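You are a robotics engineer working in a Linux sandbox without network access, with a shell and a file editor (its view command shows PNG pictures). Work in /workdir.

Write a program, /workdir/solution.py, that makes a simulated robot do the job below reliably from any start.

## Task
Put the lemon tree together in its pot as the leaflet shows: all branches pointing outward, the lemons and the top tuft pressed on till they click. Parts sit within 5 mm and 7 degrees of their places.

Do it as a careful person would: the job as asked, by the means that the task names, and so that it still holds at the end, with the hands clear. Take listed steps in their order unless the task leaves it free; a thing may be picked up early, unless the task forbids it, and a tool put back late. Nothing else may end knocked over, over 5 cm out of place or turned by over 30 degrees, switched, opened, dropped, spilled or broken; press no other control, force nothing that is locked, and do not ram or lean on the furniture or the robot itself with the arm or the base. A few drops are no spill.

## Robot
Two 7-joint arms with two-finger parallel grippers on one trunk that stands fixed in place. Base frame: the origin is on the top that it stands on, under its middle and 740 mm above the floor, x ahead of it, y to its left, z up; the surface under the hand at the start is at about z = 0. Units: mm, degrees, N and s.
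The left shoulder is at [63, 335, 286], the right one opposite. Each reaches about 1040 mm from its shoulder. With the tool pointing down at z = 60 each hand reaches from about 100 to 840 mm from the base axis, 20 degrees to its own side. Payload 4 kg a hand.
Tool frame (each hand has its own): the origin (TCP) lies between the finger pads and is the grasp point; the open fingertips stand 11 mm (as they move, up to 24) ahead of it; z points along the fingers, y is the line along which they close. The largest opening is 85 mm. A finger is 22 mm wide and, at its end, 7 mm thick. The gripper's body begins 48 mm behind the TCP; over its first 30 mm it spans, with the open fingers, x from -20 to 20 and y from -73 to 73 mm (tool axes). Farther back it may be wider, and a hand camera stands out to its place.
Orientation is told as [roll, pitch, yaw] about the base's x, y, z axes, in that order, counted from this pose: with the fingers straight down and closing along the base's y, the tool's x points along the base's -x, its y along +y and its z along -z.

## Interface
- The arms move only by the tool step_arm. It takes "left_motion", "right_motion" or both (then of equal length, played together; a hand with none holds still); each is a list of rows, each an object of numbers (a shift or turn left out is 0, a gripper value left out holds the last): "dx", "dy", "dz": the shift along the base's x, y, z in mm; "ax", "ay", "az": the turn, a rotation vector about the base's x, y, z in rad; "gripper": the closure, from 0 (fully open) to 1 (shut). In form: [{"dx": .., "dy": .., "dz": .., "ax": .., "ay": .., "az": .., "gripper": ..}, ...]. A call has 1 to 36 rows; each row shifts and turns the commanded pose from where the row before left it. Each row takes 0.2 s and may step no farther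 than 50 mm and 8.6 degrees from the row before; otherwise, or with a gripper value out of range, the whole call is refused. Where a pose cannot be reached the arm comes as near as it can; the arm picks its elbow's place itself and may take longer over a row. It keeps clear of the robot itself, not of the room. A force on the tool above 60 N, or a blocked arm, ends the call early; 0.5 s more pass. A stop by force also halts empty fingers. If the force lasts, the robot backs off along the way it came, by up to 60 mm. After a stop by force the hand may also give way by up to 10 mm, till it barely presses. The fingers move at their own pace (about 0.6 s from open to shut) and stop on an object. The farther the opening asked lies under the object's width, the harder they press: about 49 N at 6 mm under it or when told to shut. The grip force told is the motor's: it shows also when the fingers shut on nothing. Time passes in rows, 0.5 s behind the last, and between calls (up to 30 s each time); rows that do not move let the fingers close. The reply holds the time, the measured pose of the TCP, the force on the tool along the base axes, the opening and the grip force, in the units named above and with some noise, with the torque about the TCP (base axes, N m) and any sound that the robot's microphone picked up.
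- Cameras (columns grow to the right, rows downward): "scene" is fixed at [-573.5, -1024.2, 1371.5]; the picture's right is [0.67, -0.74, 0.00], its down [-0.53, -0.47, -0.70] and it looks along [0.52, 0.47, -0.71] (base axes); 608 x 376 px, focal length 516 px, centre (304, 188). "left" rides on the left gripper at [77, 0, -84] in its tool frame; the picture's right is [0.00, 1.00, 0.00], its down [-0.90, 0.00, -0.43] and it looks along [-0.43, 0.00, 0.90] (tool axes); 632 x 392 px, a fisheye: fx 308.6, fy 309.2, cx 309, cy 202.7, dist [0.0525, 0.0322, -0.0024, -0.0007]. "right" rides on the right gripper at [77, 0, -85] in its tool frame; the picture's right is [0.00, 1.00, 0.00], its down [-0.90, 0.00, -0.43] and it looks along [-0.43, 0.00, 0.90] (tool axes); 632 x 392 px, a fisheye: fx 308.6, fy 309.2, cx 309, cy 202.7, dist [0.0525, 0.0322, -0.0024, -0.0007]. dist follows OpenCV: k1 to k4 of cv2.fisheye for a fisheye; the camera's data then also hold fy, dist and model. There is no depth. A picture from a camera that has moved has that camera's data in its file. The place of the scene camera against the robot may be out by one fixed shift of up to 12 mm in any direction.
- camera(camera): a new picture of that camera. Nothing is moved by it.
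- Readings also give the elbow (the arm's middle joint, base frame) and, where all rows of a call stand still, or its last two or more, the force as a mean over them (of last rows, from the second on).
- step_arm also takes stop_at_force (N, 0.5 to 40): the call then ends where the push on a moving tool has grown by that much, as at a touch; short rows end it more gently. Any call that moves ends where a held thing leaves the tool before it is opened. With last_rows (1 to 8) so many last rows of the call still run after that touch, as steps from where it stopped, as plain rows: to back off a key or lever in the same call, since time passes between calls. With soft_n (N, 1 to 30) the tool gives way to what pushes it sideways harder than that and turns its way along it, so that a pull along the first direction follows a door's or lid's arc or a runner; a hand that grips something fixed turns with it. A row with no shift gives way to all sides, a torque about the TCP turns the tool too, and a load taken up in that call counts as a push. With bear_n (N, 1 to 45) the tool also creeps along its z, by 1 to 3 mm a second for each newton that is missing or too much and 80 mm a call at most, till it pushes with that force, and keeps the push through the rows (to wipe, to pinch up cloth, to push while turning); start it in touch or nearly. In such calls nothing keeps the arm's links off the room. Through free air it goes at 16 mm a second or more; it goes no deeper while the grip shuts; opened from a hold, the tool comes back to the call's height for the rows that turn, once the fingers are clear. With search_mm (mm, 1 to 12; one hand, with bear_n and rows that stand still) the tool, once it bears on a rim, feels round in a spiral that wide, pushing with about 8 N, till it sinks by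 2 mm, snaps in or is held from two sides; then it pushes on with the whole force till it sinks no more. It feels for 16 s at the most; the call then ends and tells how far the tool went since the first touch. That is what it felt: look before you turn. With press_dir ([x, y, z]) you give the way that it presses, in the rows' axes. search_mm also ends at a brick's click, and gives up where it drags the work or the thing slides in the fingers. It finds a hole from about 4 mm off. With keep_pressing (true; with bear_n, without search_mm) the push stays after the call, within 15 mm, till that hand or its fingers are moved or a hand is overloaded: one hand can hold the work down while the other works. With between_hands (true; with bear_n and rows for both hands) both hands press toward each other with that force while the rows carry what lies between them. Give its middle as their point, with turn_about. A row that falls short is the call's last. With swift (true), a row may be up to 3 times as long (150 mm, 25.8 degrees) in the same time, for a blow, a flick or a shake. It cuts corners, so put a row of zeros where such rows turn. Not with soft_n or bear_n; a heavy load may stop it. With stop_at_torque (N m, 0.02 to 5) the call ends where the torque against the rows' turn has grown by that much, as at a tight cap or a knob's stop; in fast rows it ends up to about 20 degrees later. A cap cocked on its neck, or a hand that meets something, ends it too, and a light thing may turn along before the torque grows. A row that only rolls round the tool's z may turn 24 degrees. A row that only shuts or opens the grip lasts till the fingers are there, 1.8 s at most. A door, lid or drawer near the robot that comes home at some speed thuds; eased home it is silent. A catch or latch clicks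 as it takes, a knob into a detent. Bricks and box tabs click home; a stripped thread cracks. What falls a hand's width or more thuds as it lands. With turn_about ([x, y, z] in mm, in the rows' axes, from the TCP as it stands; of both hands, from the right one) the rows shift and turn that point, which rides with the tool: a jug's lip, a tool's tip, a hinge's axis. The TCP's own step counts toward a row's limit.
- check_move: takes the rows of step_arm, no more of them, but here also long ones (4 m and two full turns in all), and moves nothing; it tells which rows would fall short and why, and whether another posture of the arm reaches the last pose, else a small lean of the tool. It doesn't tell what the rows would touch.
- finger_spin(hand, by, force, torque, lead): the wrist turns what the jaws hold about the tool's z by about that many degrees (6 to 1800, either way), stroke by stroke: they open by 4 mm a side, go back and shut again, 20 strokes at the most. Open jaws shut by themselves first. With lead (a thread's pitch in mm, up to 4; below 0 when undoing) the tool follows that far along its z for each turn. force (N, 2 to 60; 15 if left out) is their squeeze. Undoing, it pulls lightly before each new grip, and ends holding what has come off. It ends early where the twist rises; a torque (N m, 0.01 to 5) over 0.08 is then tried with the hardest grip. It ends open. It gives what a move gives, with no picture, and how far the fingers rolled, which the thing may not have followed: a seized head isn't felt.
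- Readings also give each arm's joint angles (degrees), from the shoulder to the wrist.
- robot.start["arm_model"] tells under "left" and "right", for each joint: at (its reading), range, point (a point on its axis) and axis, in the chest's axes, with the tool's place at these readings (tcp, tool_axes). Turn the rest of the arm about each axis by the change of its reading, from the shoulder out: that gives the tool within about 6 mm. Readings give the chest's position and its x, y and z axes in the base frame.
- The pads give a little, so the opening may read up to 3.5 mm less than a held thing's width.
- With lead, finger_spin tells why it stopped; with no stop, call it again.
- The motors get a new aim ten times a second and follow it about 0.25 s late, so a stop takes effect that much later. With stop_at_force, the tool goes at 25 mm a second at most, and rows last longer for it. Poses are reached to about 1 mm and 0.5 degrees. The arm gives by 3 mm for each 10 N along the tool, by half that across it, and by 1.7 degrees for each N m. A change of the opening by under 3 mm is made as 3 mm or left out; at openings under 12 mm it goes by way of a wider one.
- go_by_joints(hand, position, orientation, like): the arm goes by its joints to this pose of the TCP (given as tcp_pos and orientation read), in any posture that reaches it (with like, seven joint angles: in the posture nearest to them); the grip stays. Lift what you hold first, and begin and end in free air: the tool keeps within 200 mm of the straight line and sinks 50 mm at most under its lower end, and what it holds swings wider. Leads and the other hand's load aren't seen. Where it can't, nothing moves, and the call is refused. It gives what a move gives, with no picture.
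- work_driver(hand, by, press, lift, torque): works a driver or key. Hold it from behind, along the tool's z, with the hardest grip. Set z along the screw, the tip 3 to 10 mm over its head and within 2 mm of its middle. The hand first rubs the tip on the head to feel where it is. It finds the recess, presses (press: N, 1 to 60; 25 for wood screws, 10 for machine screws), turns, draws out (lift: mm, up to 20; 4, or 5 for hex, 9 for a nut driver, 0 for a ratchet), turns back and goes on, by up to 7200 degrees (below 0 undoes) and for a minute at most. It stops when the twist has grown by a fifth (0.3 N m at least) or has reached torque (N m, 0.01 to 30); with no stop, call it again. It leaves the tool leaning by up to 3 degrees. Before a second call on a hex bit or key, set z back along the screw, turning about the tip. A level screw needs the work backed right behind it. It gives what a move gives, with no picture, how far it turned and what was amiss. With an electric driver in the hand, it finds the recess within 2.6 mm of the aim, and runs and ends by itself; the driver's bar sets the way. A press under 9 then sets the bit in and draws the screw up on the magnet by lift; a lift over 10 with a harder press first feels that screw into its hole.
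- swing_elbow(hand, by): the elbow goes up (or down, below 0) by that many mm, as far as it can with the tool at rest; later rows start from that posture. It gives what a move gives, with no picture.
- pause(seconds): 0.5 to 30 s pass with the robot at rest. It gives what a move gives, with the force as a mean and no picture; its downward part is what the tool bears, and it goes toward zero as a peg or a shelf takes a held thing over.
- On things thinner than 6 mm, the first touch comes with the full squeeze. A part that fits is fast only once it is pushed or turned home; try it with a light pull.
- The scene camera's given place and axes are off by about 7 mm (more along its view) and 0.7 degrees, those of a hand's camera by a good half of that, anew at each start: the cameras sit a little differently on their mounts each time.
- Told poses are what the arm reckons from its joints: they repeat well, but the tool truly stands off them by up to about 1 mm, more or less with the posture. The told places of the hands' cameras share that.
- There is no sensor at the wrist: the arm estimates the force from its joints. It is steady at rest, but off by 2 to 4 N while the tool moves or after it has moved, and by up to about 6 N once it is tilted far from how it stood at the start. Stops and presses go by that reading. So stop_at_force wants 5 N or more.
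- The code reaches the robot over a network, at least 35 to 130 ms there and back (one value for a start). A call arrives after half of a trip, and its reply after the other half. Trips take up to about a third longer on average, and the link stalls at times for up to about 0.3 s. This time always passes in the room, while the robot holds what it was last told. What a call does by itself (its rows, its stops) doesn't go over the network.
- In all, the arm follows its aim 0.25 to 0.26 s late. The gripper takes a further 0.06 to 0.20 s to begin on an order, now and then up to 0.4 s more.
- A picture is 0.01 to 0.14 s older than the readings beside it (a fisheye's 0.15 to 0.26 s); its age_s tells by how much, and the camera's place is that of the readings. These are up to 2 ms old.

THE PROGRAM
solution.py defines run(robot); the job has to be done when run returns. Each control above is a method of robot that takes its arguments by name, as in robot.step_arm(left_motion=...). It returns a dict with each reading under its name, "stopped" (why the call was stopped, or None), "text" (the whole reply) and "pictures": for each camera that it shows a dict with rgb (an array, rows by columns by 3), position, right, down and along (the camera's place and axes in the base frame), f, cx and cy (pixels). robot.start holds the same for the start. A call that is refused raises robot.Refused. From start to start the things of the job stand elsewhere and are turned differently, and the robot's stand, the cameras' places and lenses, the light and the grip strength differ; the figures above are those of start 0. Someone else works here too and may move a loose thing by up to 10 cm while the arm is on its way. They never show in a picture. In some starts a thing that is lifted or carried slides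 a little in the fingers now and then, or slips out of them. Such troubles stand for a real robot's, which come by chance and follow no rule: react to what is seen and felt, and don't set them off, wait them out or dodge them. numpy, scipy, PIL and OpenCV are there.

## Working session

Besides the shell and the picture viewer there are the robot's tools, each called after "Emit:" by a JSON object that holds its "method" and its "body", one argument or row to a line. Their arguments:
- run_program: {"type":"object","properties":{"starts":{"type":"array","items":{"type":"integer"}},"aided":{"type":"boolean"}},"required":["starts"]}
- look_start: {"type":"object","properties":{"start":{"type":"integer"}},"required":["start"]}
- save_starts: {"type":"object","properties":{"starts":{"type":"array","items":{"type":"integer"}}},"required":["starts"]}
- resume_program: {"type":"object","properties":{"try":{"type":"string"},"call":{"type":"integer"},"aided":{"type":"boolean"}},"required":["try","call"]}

Start 0 reads:
t: 0.0
left_tcp_pos: [459.2, 24.9, 364.9]
left_orientation: [0.0, 0.0, 0.0]
left_contact_force: [0.0, 0.0, 0.0]
left_moment: [0.0, 0.0, 0.0]
left_grip_width: 85.1
left_grasp_force: 0.0
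left_joint angles: [31.9, 27.1, -9.8, 60.9, 4.4, 92.3, 139.5]
left_elbow: [225.0, 234.1, 661.0]
right_tcp_pos: [483.9, -380.3, 349.6]
right_orientation: [0.0, 0.0, 0.0]
right_contact_force: [0.0, 0.0, 0.0]
right_moment: [0.0, 0.0, 0.0]
right_grip_width: 85.1
right_grasp_force: 0.0
right_joint angles: [34.4, 22.2, 62.2, 81.6, -19.5, 87.8, -153.2]
right_elbow: [200.0, -244.1, 672.9]
chest position: [0.1, 0.1, 285.7]
chest axes: [[1.0, 0.0, 0.0], [0.0, 1.0, 0.0], [0.0, 0.0, 1.0]]
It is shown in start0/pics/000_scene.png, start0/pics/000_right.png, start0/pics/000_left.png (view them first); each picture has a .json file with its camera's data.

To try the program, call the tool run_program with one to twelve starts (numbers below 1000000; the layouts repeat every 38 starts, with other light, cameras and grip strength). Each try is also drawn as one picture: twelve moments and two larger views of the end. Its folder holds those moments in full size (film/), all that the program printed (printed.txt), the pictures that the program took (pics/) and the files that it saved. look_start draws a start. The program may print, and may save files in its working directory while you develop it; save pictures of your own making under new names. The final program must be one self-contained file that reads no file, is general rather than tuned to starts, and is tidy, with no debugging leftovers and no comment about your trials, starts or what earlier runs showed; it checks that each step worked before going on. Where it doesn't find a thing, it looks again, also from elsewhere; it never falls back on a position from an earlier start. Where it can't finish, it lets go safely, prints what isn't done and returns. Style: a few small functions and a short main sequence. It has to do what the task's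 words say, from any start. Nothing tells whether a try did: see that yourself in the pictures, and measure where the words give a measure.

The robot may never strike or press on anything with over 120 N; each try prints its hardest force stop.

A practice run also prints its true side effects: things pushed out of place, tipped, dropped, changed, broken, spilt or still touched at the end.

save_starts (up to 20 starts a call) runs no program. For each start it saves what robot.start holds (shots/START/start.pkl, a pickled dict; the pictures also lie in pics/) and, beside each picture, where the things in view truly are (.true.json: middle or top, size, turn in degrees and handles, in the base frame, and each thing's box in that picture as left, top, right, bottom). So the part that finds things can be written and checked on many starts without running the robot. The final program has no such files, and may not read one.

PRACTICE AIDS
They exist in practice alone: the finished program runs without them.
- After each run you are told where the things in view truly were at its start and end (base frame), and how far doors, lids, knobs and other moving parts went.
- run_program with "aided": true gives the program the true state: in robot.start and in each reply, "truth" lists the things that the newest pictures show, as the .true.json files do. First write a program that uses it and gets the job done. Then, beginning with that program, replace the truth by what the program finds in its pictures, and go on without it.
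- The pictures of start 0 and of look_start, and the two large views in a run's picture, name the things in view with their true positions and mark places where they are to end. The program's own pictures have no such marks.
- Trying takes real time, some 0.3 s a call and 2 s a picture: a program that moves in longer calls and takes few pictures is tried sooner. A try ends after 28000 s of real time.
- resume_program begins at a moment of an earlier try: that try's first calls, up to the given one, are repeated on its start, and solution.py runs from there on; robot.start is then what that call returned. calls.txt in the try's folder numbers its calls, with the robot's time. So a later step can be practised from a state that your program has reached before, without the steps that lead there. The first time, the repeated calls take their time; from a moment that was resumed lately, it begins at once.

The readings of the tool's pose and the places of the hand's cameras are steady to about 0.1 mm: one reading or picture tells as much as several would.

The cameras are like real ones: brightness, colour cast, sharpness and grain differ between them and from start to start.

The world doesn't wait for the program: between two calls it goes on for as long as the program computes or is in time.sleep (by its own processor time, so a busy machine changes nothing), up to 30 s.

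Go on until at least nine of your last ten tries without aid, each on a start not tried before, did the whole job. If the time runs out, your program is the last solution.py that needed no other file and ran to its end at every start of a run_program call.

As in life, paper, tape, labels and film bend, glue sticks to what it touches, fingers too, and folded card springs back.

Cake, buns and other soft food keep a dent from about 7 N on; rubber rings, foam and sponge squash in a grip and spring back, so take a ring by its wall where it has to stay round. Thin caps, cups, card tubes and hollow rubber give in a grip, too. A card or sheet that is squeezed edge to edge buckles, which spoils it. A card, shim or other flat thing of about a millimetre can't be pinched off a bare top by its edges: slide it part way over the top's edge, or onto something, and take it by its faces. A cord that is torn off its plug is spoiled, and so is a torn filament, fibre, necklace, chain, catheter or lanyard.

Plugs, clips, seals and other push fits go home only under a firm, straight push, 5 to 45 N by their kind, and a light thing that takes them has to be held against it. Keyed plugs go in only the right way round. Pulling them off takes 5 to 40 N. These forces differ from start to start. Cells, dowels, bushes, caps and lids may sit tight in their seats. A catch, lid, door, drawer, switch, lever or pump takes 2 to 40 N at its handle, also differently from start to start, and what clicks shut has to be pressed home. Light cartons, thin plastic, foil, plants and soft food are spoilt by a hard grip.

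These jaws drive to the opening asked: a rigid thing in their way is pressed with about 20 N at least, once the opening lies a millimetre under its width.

```bash
cd /workdir; ls -laR . | head -50; cat start0/pics/*.json; nproc; free -g; python3 -c "import cv2, scipy, numpy; print(cv2.__version__, scipy.__version__, numpy.__version__)"
```

```text
.:
total 16
drwxr-xr-x  4 agent agent 4096 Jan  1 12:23 .
drwxr-xr-x 22 root  root  4096 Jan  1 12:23 ..
drwxr-xr-x  2 agent agent 4096 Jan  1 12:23 pics
drwxr-xr-x  3 agent agent 4096 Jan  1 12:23 start0

./pics:
total 8
drwxr-xr-x 2 agent agent 4096 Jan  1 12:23 .
drwxr-xr-x 4 agent agent 4096 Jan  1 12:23 ..

./start0:
total 12
drwxr-xr-x 3 agent agent 4096 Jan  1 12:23 .
drwxr-xr-x 4 agent agent 4096 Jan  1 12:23 ..
drwxr-xr-x 2 agent agent 4096 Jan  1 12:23 pics

./start0/pics:
total 1028
drwxr-xr-x 2 agent agent   4096 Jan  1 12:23 .
drwxr-xr-x 3 agent agent   4096 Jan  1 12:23 ..
-rw-r--r-- 1 agent agent    270 Jan  1  1970 000_left.json
-rw-r--r-- 1 agent agent 365415 Jan  1  1970 000_left.png
-rw-r--r-- 1 agent agent    272 Jan  1  1970 000_right.json
-rw-r--r-- 1 agent agent 342831 Jan  1  1970 000_right.png
-rw-r--r-- 1 agent agent    196 Jan  1  1970 000_scene.json
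-rw-r--r-- 1 agent agent 319027 Jan  1  1970 000_scene.png
{"position": [382.9, 24.5, 449.9], "right": [-0.0006, 1.0, -0.0009], "down": [0.9024, 0.0009, 0.4308], "along": [0.4308, -0.0005, -0.9024], "f": 308.6, "cx": 309.0, "cy": 202.7, "fy": 309.2, "dist": [0.0525, 0.0322, -0.0024, -0.0007], "model": "fisheye", "age_s": 0.185}{"position": [407.0, -380.4, 434.7], "right": [-0.0003, 1.0, -0.0008], "down": [0.9024, 0.0006, 0.4309], "along": [0.4309, -0.0006, -0.9024], "f": 308.6, "cx": 309.0, "cy": 202.7, "fy": 309.2, "dist": [0.0525, 0.0322, -0.0024, -0.0007], "model": "fisheye", "age_s": 0.176}{"position": [-573.5, -1024.2, 1371.5], "right": [0.6675, -0.7446, 0.0], "down": [-0.5288, -0.4741, -0.704], "along": [0.5242, 0.47, -0.7102], "f": 516.5, "cx": 304.0, "cy": 188.0, "age_s": 0.029}2
               total        used        free      shared  buff/cache   available
Mem:               3           0           3           0           0           3
Swap:              0           0           0
4.12.0 1.16.1 2.3.5
```

View /workdir/start0/pics/000_scene.png

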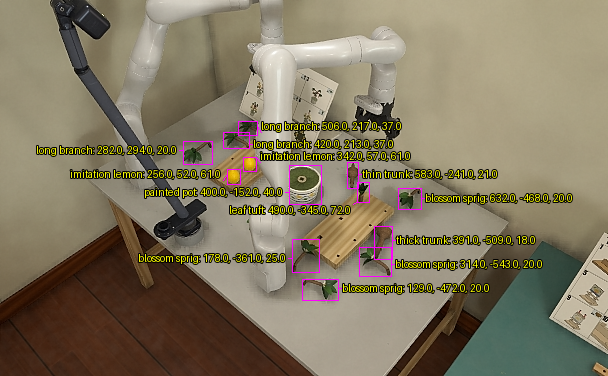

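View /workdir/start0/pics/000_right.png

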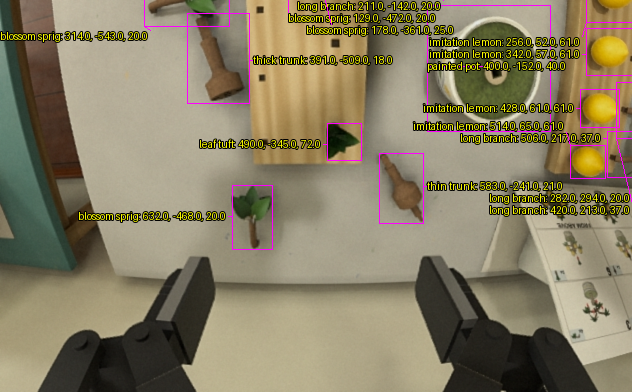

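View /workdir/start0/pics/000_left.png

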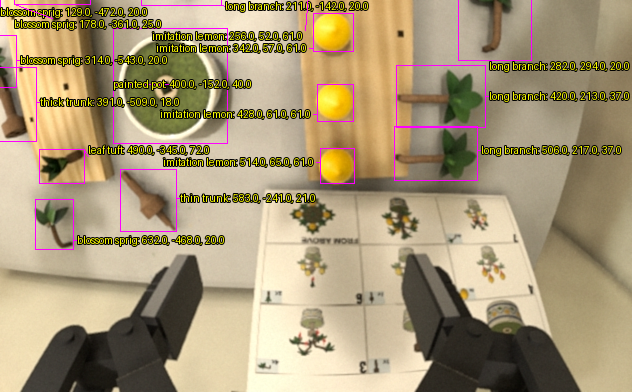

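Emit:
{"method": "save_starts", "body": {
  "starts": [0,1,2,3,4,5,6,7,8,9,10,11,12,13,14,15,16,17,18,19]
}}

```text
shots/0: start.pkl, pics/000_scene.true.json, pics/000_right.true.json, pics/000_left.true.json
shots/1: start.pkl, pics/000_scene.true.json, pics/000_right.true.json, pics/000_left.true.json
shots/2: start.pkl, pics/000_scene.true.json, pics/000_right.true.json, pics/000_left.true.json
shots/3: start.pkl, pics/000_scene.true.json, pics/000_right.true.json, pics/000_left.true.json
shots/4: start.pkl, pics/000_scene.true.json, pics/000_right.true.json, pics/000_left.true.json
shots/5: start.pkl, pics/000_scene.true.json, pics/000_right.true.json, pics/000_left.true.json
shots/6: start.pkl, pics/000_scene.true.json, pics/000_right.true.json, pics/000_left.true.json
shots/7: start.pkl, pics/000_scene.true.json, pics/000_right.true.json, pics/000_left.true.json
shots/8: start.pkl, pics/000_scene.true.json, pics/000_right.true.json, pics/000_left.true.json
shots/9: start.pkl, pics/000_scene.true.json, pics/000_right.true.json, pics/000_left.true.json
shots/10: start.pkl, pics/000_scene.true.json, pics/000_right.true.json, pics/000_left.true.json
shots/11: start.pkl, pics/000_scene.true.json, pics/000_right.true.json, pics/000_left.true.json
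shots/12: start.pkl, pics/000_scene.true.json, pics/000_right.true.json, pics/000_left.true.json
shots/13: start.pkl, pics/000_scene.true.json, pics/000_right.true.json, pics/000_left.true.json
shots/14: start.pkl, pics/000_scene.true.json, pics/000_right.true.json, pics/000_left.true.json
shots/15: start.pkl, pics/000_scene.true.json, pics/000_right.true.json, pics/000_left.true.json
shots/16: start.pkl, pics/000_scene.true.json, pics/000_right.true.json, pics/000_left.true.json
shots/17: start.pkl, pics/000_scene.true.json, pics/000_right.true.json, pics/000_left.true.json
shots/18: start.pkl, pics/000_scene.true.json, pics/000_right.true.json, pics/000_left.true.json
shots/19: start.pkl, pics/000_scene.true.json, pics/000_right.true.json, pics/000_left.true.json
```

```bash
cd /workdir; ls -R shots | head -40; cat shots/0/pics/*.true.json | head -c 12000
```

```text
shots:
0
1
10
11
12
13
14
15
16
17
18
19
2
3
4
5
6
7
8
9

shots/0:
pics
start.pkl

shots/0/pics:
000_left.json
000_left.png
000_left.true.json
000_right.json
000_right.png
000_right.true.json
000_scene.json
000_scene.png
000_scene.true.json

shots/1:
pics
start.pkl
{"time_s": 0.0, "things": [{"name": "painted pot", "centre": [400.0, -152.0, 40.0], "size": [134.0, 131.0, 79.0], "yaw": 21.0, "tilt": 0, "foot_top_z": [0.0, 79.0], "box": [113, 28, 227, 143]}, {"name": "thick trunk", "centre": [391.0, -509.0, 18.0], "size": [48.0, 48.0, 112.0], "yaw": 107.0, "tilt": 80, "foot_top_z": [-21.0, 56.0], "box": [-13, 67, 36, 141]}, {"name": "thin trunk", "centre": [583.0, -241.0, 21.0], "size": [42.0, 42.0, 132.0], "yaw": 125.0, "tilt": 90, "foot_top_z": [0.0, 42.0], "box": [120, 169, 176, 231]}, {"name": "long branch", "centre": [211.0, -142.0, 20.0], "size": [134.0, 80.0, 58.0], "yaw": 180.0, "tilt": 9, "foot_top_z":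 [-19.0, 59.0], "box": [141, -99, 221, 5]}, {"name": "blossom sprig", "centre": [129.0, -472.0, 20.0], "size": [105.0, 56.0, 73.0], "yaw": -71.0, "tilt": 20, "foot_top_z": [-32.0, 72.0], "box": [-48, -86, 38, -4]}, {"name": "long branch", "centre": [282.0, 294.0, 20.0], "size": [134.0, 80.0, 58.0], "yaw": 177.0, "tilt": 9, "foot_top_z": [-19.0, 59.0], "box": [458, -43, 531, 60]}, {"name": "blossom sprig", "centre": [178.0, -361.0, 25.0], "size": [105.0, 56.0, 73.0], "yaw": 4.0, "tilt": 14, "foot_top_z": [-22.0, 73.0], "box": [14, -90, 90, 4]}, {"name": "long branch", "centre": [420.0, 213.0, 37.0], "size": [134.0, 80.0, 58.0], "yaw": 93.0, "tilt": 2, "foot_top_z": [6.0, 68.0], "box": [396, 65, 485, 127]}, {"name": "blossom sprig", "centre": [314.0, -543.0, 20.0], "size": [105.0, 56.0, 73.0], "yaw": 94.0, "tilt": 20, "foot_top_z": [-32.0, 72.0], "box": [-37, 35, 16, 87]}, {"name": "long branch", "centre": [506.0, 217.0, 37.0], "size": [134.0, 80.0, 58.0], "yaw": 93.0, "tilt": 2, "foot_top_z": [6.0, 68.0], "box": [394, 126, 477, 180]}, {"name": "blossom sprig", "centre": [632.0, -468.0, 20.0], "size": [105.0, 56.0, 73.0], "yaw": 178.0, "tilt": 20, "foot_top_z": [-32.0, 72.0], "box": [35, 199, 73, 249]}, {"name": "imitation lemon", "centre": [256.0, 52.0, 61.0], "size": [44.0, 44.0, 62.0], "yaw": -87.0, "tilt": 0, "foot_top_z": [30.0, 92.0], "box": [309, -59, 349, -18]}, {"name": "imitation lemon", "centre": [342.0, 57.0, 61.0], "size": [44.0, 44.0, 62.0], "yaw": -87.0, "tilt": 0, "foot_top_z": [30.0, 92.0], "box": [313, 13, 353, 51]}, {"name": "imitation lemon", "centre": [428.0, 61.0, 61.0], "size": [44.0, 44.0, 62.0], "yaw": -87.0, "tilt": 0, "foot_top_z": [30.0, 92.0], "box": [317, 84, 353, 121]}, {"name": "imitation lemon", "centre": [514.0, 65.0, 61.0], "size": [44.0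, 44.0, 62.0], "yaw": -87.0, "tilt": 0, "foot_top_z": [30.0, 92.0], "box": [320, 148, 354, 183]}, {"name": "leaf tuft", "centre": [490.0, -345.0, 72.0], "size": [37.0, 42.0, 83.0], "yaw": -90.0, "tilt": 0, "foot_top_z": [30.0, 113.0], "box": [39, 149, 84, 183]}]}{"time_s": 0.0, "things": [{"name": "painted pot", "centre": [400.0, -152.0, 40.0], "size": [134.0, 131.0, 79.0], "yaw": 21.0, "tilt": 0, "foot_top_z": [0.0, 79.0], "box": [427, 5, 550, 131]}, {"name": "thick trunk", "centre": [391.0, -509.0, 18.0], "size": [48.0, 48.0, 112.0], "yaw": 107.0, "tilt": 80, "foot_top_z": [-21.0, 56.0], "box": [187, 13, 249, 103]}, {"name": "thin trunk", "centre": [583.0, -241.0, 21.0], "size": [42.0, 42.0, 132.0], "yaw": 125.0, "tilt": 90, "foot_top_z": [0.0, 42.0], "box": [379, 153, 423, 223]}, {"name": "long branch", "centre": [211.0, -142.0, 20.0], "size": [134.0, 80.0, 58.0], "yaw": 180.0, "tilt": 9, "foot_top_z": [-19.0, 59.0], "box": [447, -116, 535, -4]}, {"name": "blossom sprig", "centre": [129.0, -472.0, 20.0], "size": [105.0, 56.0, 73.0], "yaw": -71.0, "tilt": 20, "foot_top_z": [-32.0, 72.0], "box": [178, -167, 284, -103]}, {"name": "long branch", "centre": [282.0, 294.0, 20.0], "size": [134.0, 80.0, 58.0], "yaw": 177.0, "tilt": 9, "foot_top_z": [-19.0, 59.0], "box": [643, 3, 689, 87]}, {"name": "blossom sprig", "centre": [178.0, -361.0, 25.0], "size": [105.0, 56.0, 73.0], "yaw": 4.0, "tilt": 14, "foot_top_z": [-22.0, 73.0], "box": [306, -150, 357, -72]}, {"name": "long branch", "centre": [420.0, 213.0, 37.0], "size": [134.0, 80.0, 58.0], "yaw": 93.0, "tilt": 2, "foot_top_z": [6.0, 68.0], "box": [616, 82, 668, 138]}, {"name": "blossom sprig", "centre": [314.0, -543.0, 20.0], "size": [105.0, 56.0, 73.0], "yaw": 94.0, "tilt": 20, "foot_top_z": [-32.0, 72.0], "box": [144, -33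, 229, 26]}, {"name": "long branch", "centre": [506.0, 217.0, 37.0], "size": [134.0, 80.0, 58.0], "yaw": 93.0, "tilt": 2, "foot_top_z": [6.0, 68.0], "box": [607, 131, 655, 177]}, {"name": "blossom sprig", "centre": [632.0, -468.0, 20.0], "size": [105.0, 56.0, 73.0], "yaw": 178.0, "tilt": 20, "foot_top_z": [-32.0, 72.0], "box": [232, 185, 272, 249]}, {"name": "imitation lemon", "centre": [256.0, 52.0, 61.0], "size": [44.0, 44.0, 62.0], "yaw": -87.0, "tilt": 0, "foot_top_z": [30.0, 92.0], "box": [586, -37, 644, 22]}, {"name": "imitation lemon", "centre": [342.0, 57.0, 61.0], "size": [44.0, 44.0, 62.0], "yaw": -87.0, "tilt": 0, "foot_top_z": [30.0, 92.0], "box": [586, 28, 633, 75]}, {"name": "imitation lemon", "centre": [428.0, 61.0, 61.0], "size": [44.0, 44.0, 62.0], "yaw": -87.0, "tilt": 0, "foot_top_z": [30.0, 92.0], "box": [580, 89, 619, 127]}, {"name": "imitation lemon", "centre": [514.0, 65.0, 61.0], "size": [44.0, 44.0, 62.0], "yaw": -87.0, "tilt": 0, "foot_top_z": [30.0, 92.0], "box": [570, 145, 605, 178]}, {"name": "leaf tuft", "centre": [490.0, -345.0, 72.0], "size": [37.0, 42.0, 83.0], "yaw": -90.0, "tilt": 0, "foot_top_z": [30.0, 113.0], "box": [327, 123, 361, 160]}]}{"time_s": 0.0, "things": [{"name": "painted pot", "centre": [400.0, -152.0, 40.0], "size": [134.0, 131.0, 79.0], "yaw": 21.0, "tilt": 0, "foot_top_z": [0.0, 79.0], "box": [289, 165, 321, 204]}, {"name": "thick trunk", "centre": [391.0, -509.0, 18.0], "size": [48.0, 48.0, 112.0], "yaw": 107.0, "tilt": 80, "foot_top_z": [-21.0, 56.0], "box": [374, 226, 392, 259]}, {"name": "thin trunk", "centre": [583.0, -241.0, 21.0], "size": [42.0, 42.0, 132.0], "yaw": 125.0, "tilt": 90, "foot_top_z": [0.0, 42.0], "box": [347, 162, 358, 188]}, {"name": "long branch", "centre": [211.0, -142.0, 20.0], "size": [134.0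, 80.0, 58.0], "yaw": 180.0, "tilt": 9, "foot_top_z": [-19.0, 59.0]}, {"name": "blossom sprig", "centre": [129.0, -472.0, 20.0], "size": [105.0, 56.0, 73.0], "yaw": -71.0, "tilt": 20, "foot_top_z": [-32.0, 72.0], "box": [302, 279, 338, 300]}, {"name": "long branch", "centre": [282.0, 294.0, 20.0], "size": [134.0, 80.0, 58.0], "yaw": 177.0, "tilt": 9, "foot_top_z": [-19.0, 59.0], "box": [183, 141, 212, 164]}, {"name": "blossom sprig", "centre": [178.0, -361.0, 25.0], "size": [105.0, 56.0, 73.0], "yaw": 4.0, "tilt": 14, "foot_top_z": [-22.0, 73.0], "box": [292, 239, 319, 272]}, {"name": "long branch", "centre": [420.0, 213.0, 37.0], "size": [134.0, 80.0, 58.0], "yaw": 93.0, "tilt": 2, "foot_top_z": [6.0, 68.0], "box": [223, 132, 249, 148]}, {"name": "blossom sprig", "centre": [314.0, -543.0, 20.0], "size": [105.0, 56.0, 73.0], "yaw": 94.0, "tilt": 20, "foot_top_z": [-32.0, 72.0], "box": [359, 247, 391, 276]}, {"name": "long branch", "centre": [506.0, 217.0, 37.0], "size": [134.0, 80.0, 58.0], "yaw": 93.0, "tilt": 2, "foot_top_z": [6.0, 68.0], "box": [238, 121, 257, 135]}, {"name": "blossom sprig", "centre": [632.0, -468.0, 20.0], "size": [105.0, 56.0, 73.0], "yaw": 178.0, "tilt": 20, "foot_top_z": [-32.0, 72.0], "box": [398, 188, 421, 209]}, {"name": "imitation lemon", "centre": [256.0, 52.0, 61.0], "size": [44.0, 44.0, 62.0], "yaw": -87.0, "tilt": 0, "foot_top_z": [30.0, 92.0], "box": [227, 169, 240, 184]}, {"name": "imitation lemon", "centre": [342.0, 57.0, 61.0], "size": [44.0, 44.0, 62.0], "yaw": -87.0, "tilt": 0, "foot_top_z": [30.0, 92.0], "box": [243, 157, 256, 171]}, {"name": "imitation lemon", "centre": [428.0, 61.0, 61.0], "size": [44.0, 44.0, 62.0], "yaw": -87.0, "tilt": 0, "foot_top_z": [30.0, 92.0]}, {"name": "imitation lemon", "centre": [514.0, 65.0, 61.0], "size":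 [44.0, 44.0, 62.0], "yaw": -87.0, "tilt": 0, "foot_top_z": [30.0, 92.0]}, {"name": "leaf tuft", "centre": [490.0, -345.0, 72.0], "size": [37.0, 42.0, 83.0], "yaw": -90.0, "tilt": 0, "foot_top_z": [30.0, 113.0], "box": [357, 182, 369, 202]}]}
```

```bash
cd /workdir; python3 -c "
import pickle, json, numpy as np
s=pickle.load(open('shots/0/start.pkl','rb'))
for k,v in s.items():
    if k=='pictures':
        for c,p in v.items(): print(c,{a:(b if a!='rgb' else b.shape) for a,b in p.items()})
    else: print(k,v)
for i in range(20):
    print('start',i)
    t=json.load(open(f'shots/{i}/pics/000_scene.true.json'))
    s=pickle.load(open(f'shots/{i}/start.pkl','rb'))
    print(s['left_tcp_pos'],s['right_tcp_pos'],s['left_orientation'],s['right_orientation'])
    if i<5:
      for th in t['things']: print('  ',th['name'],th['centre'],th['size'],th['yaw'],th['tilt'])
"
```

```text
stopped None
text t: 0.0
left_tcp_pos: [459.2, 24.9, 364.9]
left_orientation: [0.0, 0.0, 0.0]
left_contact_force: [0.0, 0.0, 0.0]
left_moment: [0.0, 0.0, 0.0]
left_grip_width: 85.1
left_grasp_force: 0.0
left_joint angles: [31.9, 27.1, -9.8, 60.9, 4.4, 92.3, 139.5]
left_elbow: [225.0, 234.1, 661.0]
right_tcp_pos: [483.9, -380.3, 349.6]
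right_orientation: [0.0, 0.0, 0.0]
right_contact_force: [0.0, 0.0, 0.0]
right_moment: [0.0, 0.0, 0.0]
right_grip_width: 85.1
right_grasp_force: 0.0
right_joint angles: [34.4, 22.2, 62.2, 81.6, -19.5, 87.8, -153.2]
right_elbow: [200.0, -244.1, 672.9]
chest position: [0.1, 0.1, 285.7]
chest axes: [[1.0, 0.0, 0.0], [0.0, 1.0, 0.0], [0.0, 0.0, 1.0]]
t 0.0
left_tcp_pos [459.2, 24.9, 364.9]
left_orientation [0.0, 0.0, 0.0]
left_contact_force [0.0, 0.0, 0.0]
left_moment [0.0, 0.0, 0.0]
left_grip_width 85.1
left_grasp_force 0.0
left_joint angles [31.9, 27.1, -9.8, 60.9, 4.4, 92.3, 139.5]
left_elbow [225.0, 234.1, 661.0]
right_tcp_pos [483.9, -380.3, 349.6]
right_orientation [0.0, 0.0, 0.0]
right_contact_force [0.0, 0.0, 0.0]
right_moment [0.0, 0.0, 0.0]
right_grip_width 85.1
right_grasp_force 0.0
right_joint angles [34.4, 22.2, 62.2, 81.6, -19.5, 87.8, -153.2]
right_elbow [200.0, -244.1, 672.9]
chest position [0.1, 0.1, 285.7]
chest axes [[1.0, 0.0, 0.0], [0.0, 1.0, 0.0], [0.0, 0.0, 1.0]]
scene {'position': array([ -573.5, -1024.2,  1371.5]), 'right': array([ 0.6675, -0.7446,  0.    ]), 'down': array([-0.5288, -0.4741, -0.704 ]), 'along': array([ 0.5242,  0.47  , -0.7102]), 'f': 516.5, 'cx': 304.0, 'cy': 188.0, 'age_s': 0.029, 'rgb': (376, 608, 3)}
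right {'position': array([ 407. , -380.4,  434.7]), 'right': array([-3.e-04,  1.e+00, -8.e-04]), 'down': array([9.024e-01, 6.000e-04, 4.309e-01]), 'along': array([ 4.309e-01, -6.000e-04, -9.024e-01]), 'f': 308.6, 'cx': 309.0, 'cy': 202.7, 'fy': 309.2, 'dist': array([ 0.0525,  0.0322, -0.0024, -0.0007]), 'model': 'fisheye', 'age_s': 0.176, 'rgb': (392, 632, 3)}
left {'position': array([382.9,  24.5, 449.9]), 'right': array([-6.e-04,  1.e+00, -9.e-04]), 'down': array([9.024e-01, 9.000e-04, 4.308e-01]), 'along': array([ 4.308e-01, -5.000e-04, -9.024e-01]), 'f': 308.6, 'cx': 309.0, 'cy': 202.7, 'fy': 309.2, 'dist': array([ 0.0525,  0.0322, -0.0024, -0.0007]), 'model': 'fisheye', 'age_s': 0.185, 'rgb': (392, 632, 3)}
arm_model {'left': {'at': [31.92, 27.06, -9.76, 60.94, 4.42, 92.31, 139.52], 'range': [[-175.0, 175.0], [-126.0, 126.0], [-175.0, 175.0], [2.0, 145.0], [-175.0, 175.0], [-117.0, 117.0], [-175.0, 175.0]], 'point': [[60.0, 330.0, -128.3], [62.8, 334.6, 0.0], [147.5, 289.4, 187.4], [224.6, 233.9, 375.2], [378.9, 94.0, 384.2], [459.3, 25.2, 388.5], [459.2, 25.0, 221.1]], 'axis': [[0.0, 0.0, -1.0], [0.5287, 0.8488, 0.0], [0.3862, -0.2405, 0.8905], [0.6492, 0.7567, -0.0771], [0.7603, -0.6482, 0.0407], [0.6488, 0.761, -0.0001], [0.0002, -0.0004, -1.0]], 'slides': [False, False, False, False, False, False, False], 'tcp': [459.3, 25.0, 79.0], 'tool_axes': [[-1.0, -0.0005, -0.0002], [-0.0005, 1.0, -0.0004], [0.0002, -0.0004, -1.0]]}, 'right': {'at': [34.41, 22.19, 62.25, 81.57, -19.54, 87.77, -153.25], 'range': [[-175.0, 175.0], [-126.0, 126.0], [-175.0, 175.0], [2.0, 145.0], [-175.0, 175.0], [-117.0, 117.0], [-175.0, 175.0]], 'point': [[60.0, -330.0, -128.3], [63.0, -334.4, 0.0], [132.2, -294.8, 194.8], [200.4, -244.5, 387.5], [389.0, -332.8, 377.4], [483.6, -380.3, 373.4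], [483.8, -380.2, 205.9]], 'axis': [[0.0, 0.0, 1.0], [-0.5651, 0.825, 0.0], [-0.3116, -0.2135, -0.9259], [0.4128, 0.8472, -0.3343], [-0.8923, 0.4499, 0.0382], [0.4502, 0.8929, -0.0001], [-0.0006, 0.0004, 1.0]], 'slides': [False, False, False, False, False, False, False], 'tcp': [483.9, -380.3, 63.9], 'tool_axes': [[-1.0, 0.0, -0.0006], [0.0, 1.0, -0.0004], [0.0006, -0.0004, -1.0]]}}
start 0
[459.2, 24.9, 364.9] [483.9, -380.3, 349.6] [0.0, 0.0, 0.0] [0.0, 0.0, 0.0]
   painted pot [400.0, -152.0, 40.0] [134.0, 131.0, 79.0] 21.0 0
   thick trunk [391.0, -509.0, 18.0] [48.0, 48.0, 112.0] 107.0 80
   thin trunk [583.0, -241.0, 21.0] [42.0, 42.0, 132.0] 125.0 90
   long branch [211.0, -142.0, 20.0] [134.0, 80.0, 58.0] 180.0 9
   blossom sprig [129.0, -472.0, 20.0] [105.0, 56.0, 73.0] -71.0 20
   long branch [282.0, 294.0, 20.0] [134.0, 80.0, 58.0] 177.0 9
   blossom sprig [178.0, -361.0, 25.0] [105.0, 56.0, 73.0] 4.0 14
   long branch [420.0, 213.0, 37.0] [134.0, 80.0, 58.0] 93.0 2
   blossom sprig [314.0, -543.0, 20.0] [105.0, 56.0, 73.0] 94.0 20
   long branch [506.0, 217.0, 37.0] [134.0, 80.0, 58.0] 93.0 2
   blossom sprig [632.0, -468.0, 20.0] [105.0, 56.0, 73.0] 178.0 20
   imitation lemon [256.0, 52.0, 61.0] [44.0, 44.0, 62.0] -87.0 0
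   imitation lemon [342.0, 57.0, 61.0] [44.0, 44.0, 62.0] -87.0 0
   imitation lemon [428.0, 61.0, 61.0] [44.0, 44.0, 62.0] -87.0 0
   imitation lemon [514.0, 65.0, 61.0] [44.0, 44.0, 62.0] -87.0 0
   leaf tuft [490.0, -345.0, 72.0] [37.0, 42.0, 83.0] -90.0 0
start 1
[417.8, 191.0, 329.0] [482.3, -251.0, 312.2] [0.0, -0.1, 0.0] [0.1, -0.1, 0.0]
   painted pot [309.0, -52.0, 40.0] [134.0, 131.0, 79.0] 22.0 0
   thick trunk [252.0, -566.0, 17.0] [48.0, 48.0, 112.0] -115.0 79
   thin trunk [193.0, -96.0, 21.0] [42.0, 42.0, 132.0] -108.0 90
   long branch [127.0, 186.0, 20.0] [134.0, 80.0, 58.0] -124.0 9
   blossom sprig [259.0, -404.0, 20.0] [105.0, 56.0, 73.0] -86.0 20
   long branch [337.0, 243.0, 37.0] [134.0, 80.0, 58.0] 90.0 2
   blossom sprig [177.0, -268.0, 20.0] [105.0, 56.0, 73.0] -26.0 20
   long branch [423.0, 243.0, 37.0] [134.0, 80.0, 58.0] 90.0 2
   blossom sprig [520.0, -429.0, 45.0] [105.0, 56.0, 73.0] -95.0 2
   long branch [509.0, 243.0, 37.0] [134.0, 80.0, 58.0] 90.0 2
   blossom sprig [437.0, -608.0, 20.0] [105.0, 56.0, 73.0] -9.0 20
   imitation lemon [251.0, 90.0, 61.0] [44.0, 44.0, 62.0] -90.0 0
   imitation lemon [337.0, 90.0, 61.0] [44.0, 44.0, 62.0] -90.0 0
   imitation lemon [423.0, 90.0, 61.0] [44.0, 44.0, 62.0] -90.0 0
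   imitation lemon [509.0, 90.0, 61.0] [44.0, 44.0, 62.0] -90.0 0
   leaf tuft [599.0, -291.0, 72.0] [37.0, 42.0, 83.0] -95.0 0
start 2
[426.3, 620.1, 299.3] [374.8, 32.6, 275.8] [0.0, 0.0, 0.1] [0.0, 0.0, 0.0]
   painted pot [522.0, 92.0, 40.0] [134.0, 131.0, 79.0] -64.0 0
   thick trunk [173.0, -12.0, 17.0] [48.0, 48.0, 112.0] 151.0 79
   thin trunk [352.0, 70.0, 21.0] [42.0, 42.0, 132.0] 91.0 90
   long branch [217.0, 675.0, 20.0] [134.0, 80.0, 58.0] 127.0 9
   blossom sprig [320.0, -328.0, 20.0] [105.0, 56.0, 73.0] 161.0 20
   long branch [305.0, 186.0, 20.0] [134.0, 80.0, 58.0] -147.0 9
   blossom sprig [114.0, -209.0, 20.0] [105.0, 56.0, 73.0] 113.0 20
   long branch [403.0, 562.0, 37.0] [134.0, 80.0, 58.0] 98.0 2
   blossom sprig [328.0, 24.0, 27.0] [105.0, 56.0, 73.0] -176.0 126
   long branch [488.0, 574.0, 37.0] [134.0, 80.0, 58.0] 98.0 2
   blossom sprig [576.0, -151.0, 20.0] [105.0, 56.0, 73.0] -95.0 20
   imitation lemon [255.0, 386.0, 61.0] [44.0, 44.0, 62.0] -82.0 0
   imitation lemon [340.0, 399.0, 61.0] [44.0, 44.0, 62.0] -82.0 0
   imitation lemon [425.0, 411.0, 61.0] [44.0, 44.0, 62.0] -82.0 0
   imitation lemon [510.0, 423.0, 61.0] [44.0, 44.0, 62.0] -82.0 0
   leaf tuft [464.0, -47.0, 72.0] [37.0, 42.0, 83.0] -88.0 0
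start 3
[395.3, 235.2, 291.3] [362.5, -100.0, 353.3] [0.1, -0.1, 0.0] [0.0, 0.0, 0.0]
   painted pot [417.0, 8.0, 40.0] [134.0, 131.0, 79.0] 49.0 0
   thick trunk [686.0, -343.0, 17.0] [48.0, 48.0, 112.0] -126.0 79
   thin trunk [238.0, -155.0, 21.0] [42.0, 42.0, 132.0] -42.0 90
   long branch [224.0, 332.0, 20.0] [134.0, 80.0, 58.0] 75.0 9
   blossom sprig [234.0, -218.0, 27.0] [105.0, 56.0, 73.0] -138.0 143
   long branch [225.0, 15.0, 20.0] [134.0, 80.0, 58.0] -148.0 9
   blossom sprig [178.0, -285.0, 20.0] [105.0, 56.0, 73.0] -104.0 20
   long branch [418.0, 353.0, 37.0] [134.0, 80.0, 58.0] 96.0 2
   blossom sprig [432.0, -408.0, 36.0] [105.0, 56.0, 73.0] 89.0 6
   long branch [504.0, 362.0, 37.0] [134.0, 80.0, 58.0] 96.0 2
   blossom sprig [559.0, -144.0, 20.0] [105.0, 56.0, 73.0] 87.0 20
   imitation lemon [262.0, 185.0, 61.0] [44.0, 44.0, 62.0] -84.0 0
   imitation lemon [347.0, 193.0, 61.0] [44.0, 44.0, 62.0] -84.0 0
   imitation lemon [433.0, 202.0, 61.0] [44.0, 44.0, 62.0] -84.0 0
   imitation lemon [519.0, 210.0, 61.0] [44.0, 44.0, 62.0] -84.0 0
   leaf tuft [544.0, -253.0, 72.0] [37.0, 42.0, 83.0] -80.0 0
start 4
[458.9, 29.8, 380.9] [339.5, -310.3, 365.6] [0.0, -0.1, 0.1] [0.1, -0.1, 0.0]
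   painted pot [441.0, -301.0, 40.0] [134.0, 131.0, 79.0] 92.0 0
   thick trunk [119.0, -450.0, 31.0] [48.0, 48.0, 112.0] -125.0 98
   thin trunk [594.0, -288.0, 21.0] [42.0, 42.0, 132.0] 175.0 90
   long branch [191.0, 161.0, 20.0] [134.0, 80.0, 58.0] 86.0 9
   blossom sprig [279.0, -655.0, 20.0] [105.0, 56.0, 73.0] -153.0 20
   long branch [330.0, 188.0, 37.0] [134.0, 80.0, 58.0] 83.0 2
   blossom sprig [267.0, -282.0, 20.0] [105.0, 56.0, 73.0] -61.0 20
   long branch [312.0, -128.0, 20.0] [134.0, 80.0, 58.0] 175.0 9
   blossom sprig [562.0, -480.0, 20.0] [105.0, 56.0, 73.0] -47.0 20
   long branch [501.0, 167.0, 37.0] [134.0, 80.0, 58.0] 83.0 2
   blossom sprig [392.0, -702.0, 20.0] [105.0, 56.0, 73.0] 0.0 20
   imitation lemon [226.0, 47.0, 61.0] [44.0, 44.0, 62.0] -97.0 0
   imitation lemon [311.0, 37.0, 61.0] [44.0, 44.0, 62.0] -97.0 0
   imitation lemon [397.0, 26.0, 61.0] [44.0, 44.0, 62.0] -97.0 0
   imitation lemon [482.0, 15.0, 61.0] [44.0, 44.0, 62.0] -97.0 0
   leaf tuft [427.0, -453.0, 72.0] [37.0, 42.0, 83.0] -93.0 0
start 5
[443.9, 119.5, 321.1] [455.1, -297.4, 347.7] [-0.1, -0.1, 0.0] [0.0, 0.0, 0.0]
start 6
[355.8, 123.6, 375.4] [453.2, -299.9, 294.2] [0.0, 0.0, 0.1] [0.0, 0.0, 0.0]
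start 7
[455.2, 508.6, 349.2] [372.7, 50.9, 250.7] [-0.2, -0.1, 0.1] [0.1, 0.0, -0.1]
start 8
[444.4, 118.6, 324.5] [423.8, -178.4, 354.1] [0.0, 0.0, 0.0] [0.0, -0.2, -0.1]
start 9
[400.3, 589.1, 291.6] [371.6, 57.7, 273.2] [0.0, 0.1, 0.1] [0.1, 0.1, 0.0]
start 10
[471.3, 269.4, 329.7] [425.7, -172.5, 366.1] [0.0, 0.1, 0.0] [0.0, 0.0, 0.0]
start 11
[369.7, 69.4, 379.7] [451.0, -303.8, 293.1] [0.0, 0.0, 0.1] [-0.1, -0.1, 0.0]
start 12
[456.3, 52.5, 380.9] [346.4, -302.3, 366.3] [-0.1, 0.0, 0.0] [0.1, 0.0, 0.0]
start 13
[388.0, 588.9, 367.3] [373.3, 44.7, 329.8] [0.0, 0.0, 0.0] [0.0, 0.0, 0.0]
start 14
[450.4, 93.8, 296.8] [368.4, -276.4, 361.0] [0.0, -0.1, 0.0] [-0.1, -0.1, 0.1]
start 15
[365.7, 89.7, 378.4] [346.9, -301.9, 355.4] [0.0, 0.0, 0.0] [0.2, 0.2, -0.4]
start 16
[362.3, 101.0, 353.3] [470.8, -271.3, 300.7] [0.0, -0.1, 0.1] [0.0, 0.0, 0.0]
start 17
[454.1, 574.3, 274.6] [376.2, 1.9, 361.3] [0.0, 0.0, 0.1] [0.0, 0.0, 0.1]
start 18
[411.2, 426.0, 317.6] [375.8, 2.4, 342.1] [0.0, 0.0, 0.1] [0.0, 0.0, 0.0]
start 19
[429.1, 456.1, 274.1] [373.8, -42.0, 324.5] [-0.1, 0.0, -0.1] [0.0, 0.0, 0.0]
```

```bash
cd /workdir; mkdir -p v; python3 -c "
from PIL import Image
for k in range(2):
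  W=Image.new('RGB',(608*3,376*3))
  for i in range(9):
    W.paste(Image.open(f'shots/{i+9*k}/pics/000_scene.png'),(608*(i%3),376*(i//3)))
  W.save(f'v/scenes{k}.png')
im=Image.open('shots/0/pics/000_left.png').rotate(180).crop((50,0,420,220)).resize((1480,880),Image.LANCZOS); im.save('v/leaf.png')
"
```

```text
(no output)
```

View /workdir/v/scenes0.png

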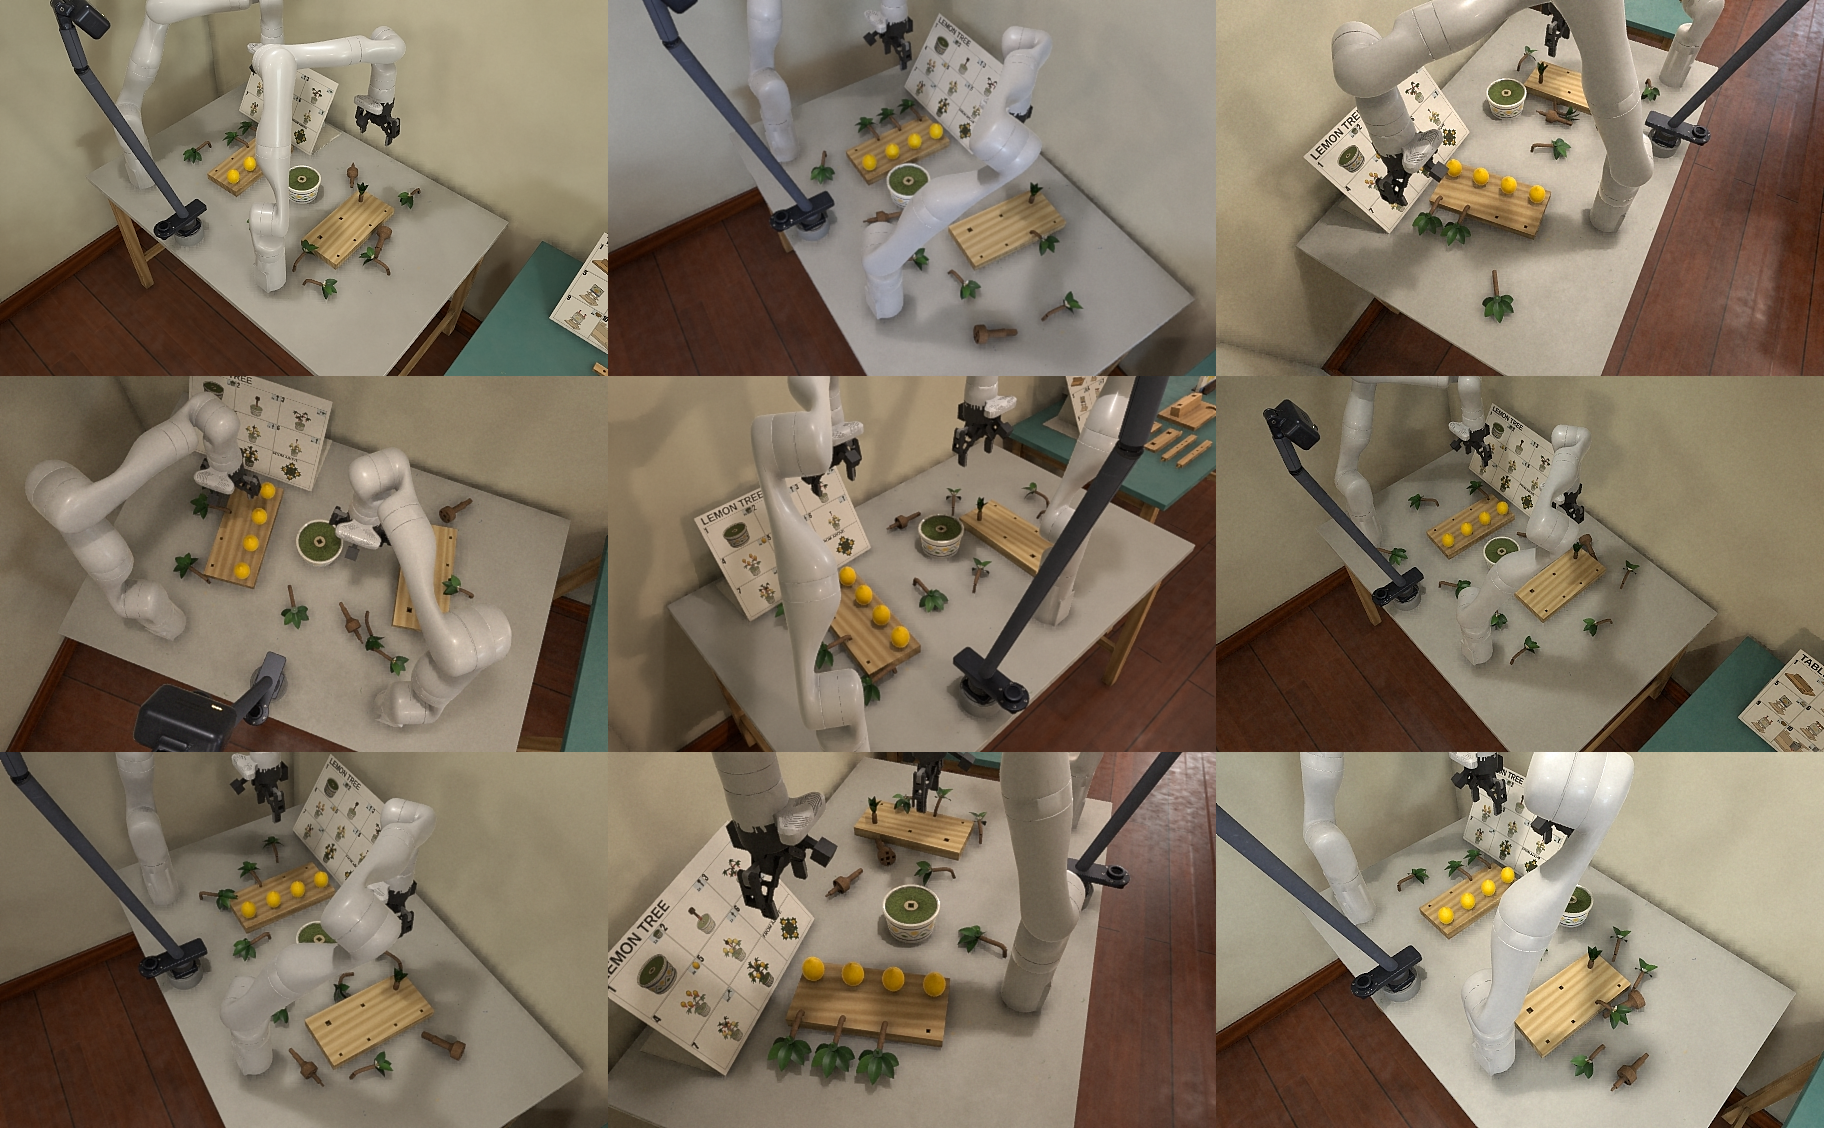

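View /workdir/v/leaf.png

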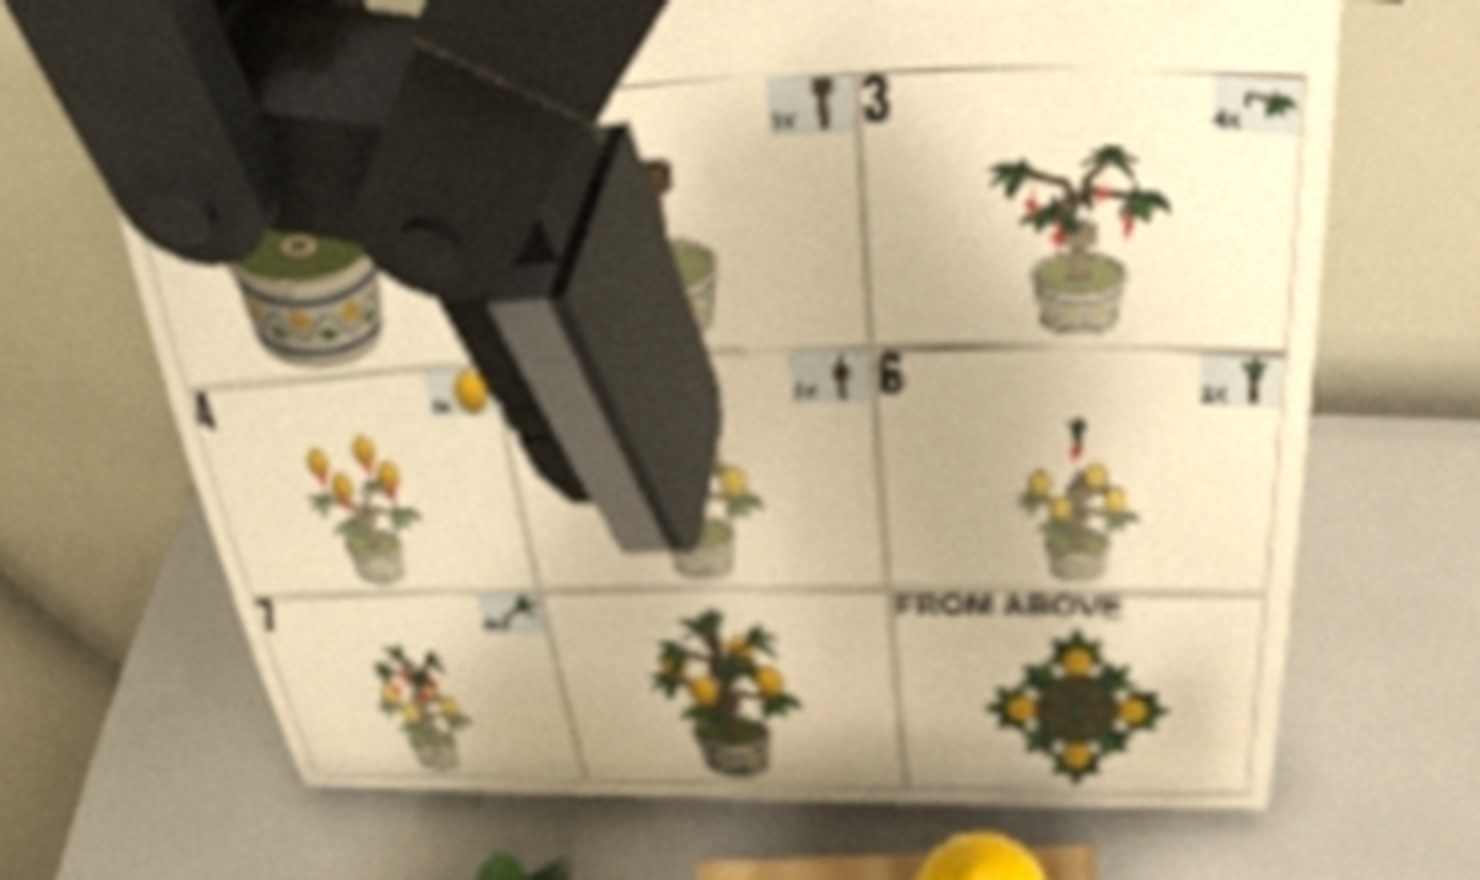

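```bash
cd /workdir; cat > solution.py <<'EOF'
import numpy as np, os, sys
from scipy.spatial.transform import Rotation as Rot
R0=np.diag([-1.,1,-1])
def rot_of(o): return Rot.from_euler('xyz',o,degrees=True).as_matrix()@R0
class B:
    def __init__(s,robot): s.r=robot; s.last=robot.start
    def pose(s,h): return np.array(s.last[h+'_tcp_pos']), rot_of(s.last[h+'_orientation'])
    def move(s,h,p,R=None,g=None,step=40,**kw):
        p0,Ra=s.pose(h)
        R=Ra if R is None else R
        rv=Rot.from_matrix(R@Ra.T).as_rotvec(); d=np.array(p)-p0
        n=int(max(1,np.ceil(np.linalg.norm(d)/step),np.ceil(np.degrees(np.linalg.norm(rv))/8)))
        row=dict(zip(['dx','dy','dz','ax','ay','az'],map(float,np.r_[d,rv]/n)))
        if g is not None: row['gripper']=g
        s.last=s.r.step_arm(**{h+'_motion':[row]*n},**kw)
        return s.last
def look(b,h,target,dist,yaw=0,pitch=0):
    R=rot_of([0,pitch,yaw])
    along=R@np.array([-0.43,0,0.9]); cam=np.array(target)-dist*along
    p=cam-R@np.array([77,0,-84])
    r=b.move(h,p,R)
    print(h,target,p,r[h+'_tcp_pos'],r['stopped'],list(r['pictures']))
    return b.r.camera(camera=h)
def run(robot):
    print(os.getcwd(), os.listdir('.'), __file__, [a for a in dir(robot) if not a.startswith('__')])
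    print(robot.start.get('truth'))
    b=B(robot)
    r=b.move('left',[440,100,360])
    print(r['text']); print(r.keys())
    r=look(b,'left',[680,170,150],330,0,-40)
    print(r['text']); print(r.keys())
    look(b,'left',[680,170,190],250,0,-40)
    look(b,'left',[680,170,100],250,0,-40)
    b.move('left',[440,200,300],R0)
    look(b,'left',[460,200,37],220,0,0)
    look(b,'left',[282,294,20],220,0,0)
    look(b,'left',[428,61,61],220,0,0)
    b.move('left',[440,250,300],R0)
    look(b,'right',[400,-152,79],220,0,0)
    look(b,'right',[583,-241,21],200,0,0)
    look(b,'right',[490,-345,72],220,0,0)
    look(b,'right',[632,-468,20],200,0,0)
    look(b,'right',[391,-509,18],200,0,0)
    look(b,'right',[211,-142,20],220,0,0)
EOF
```

```text
(no output)
```

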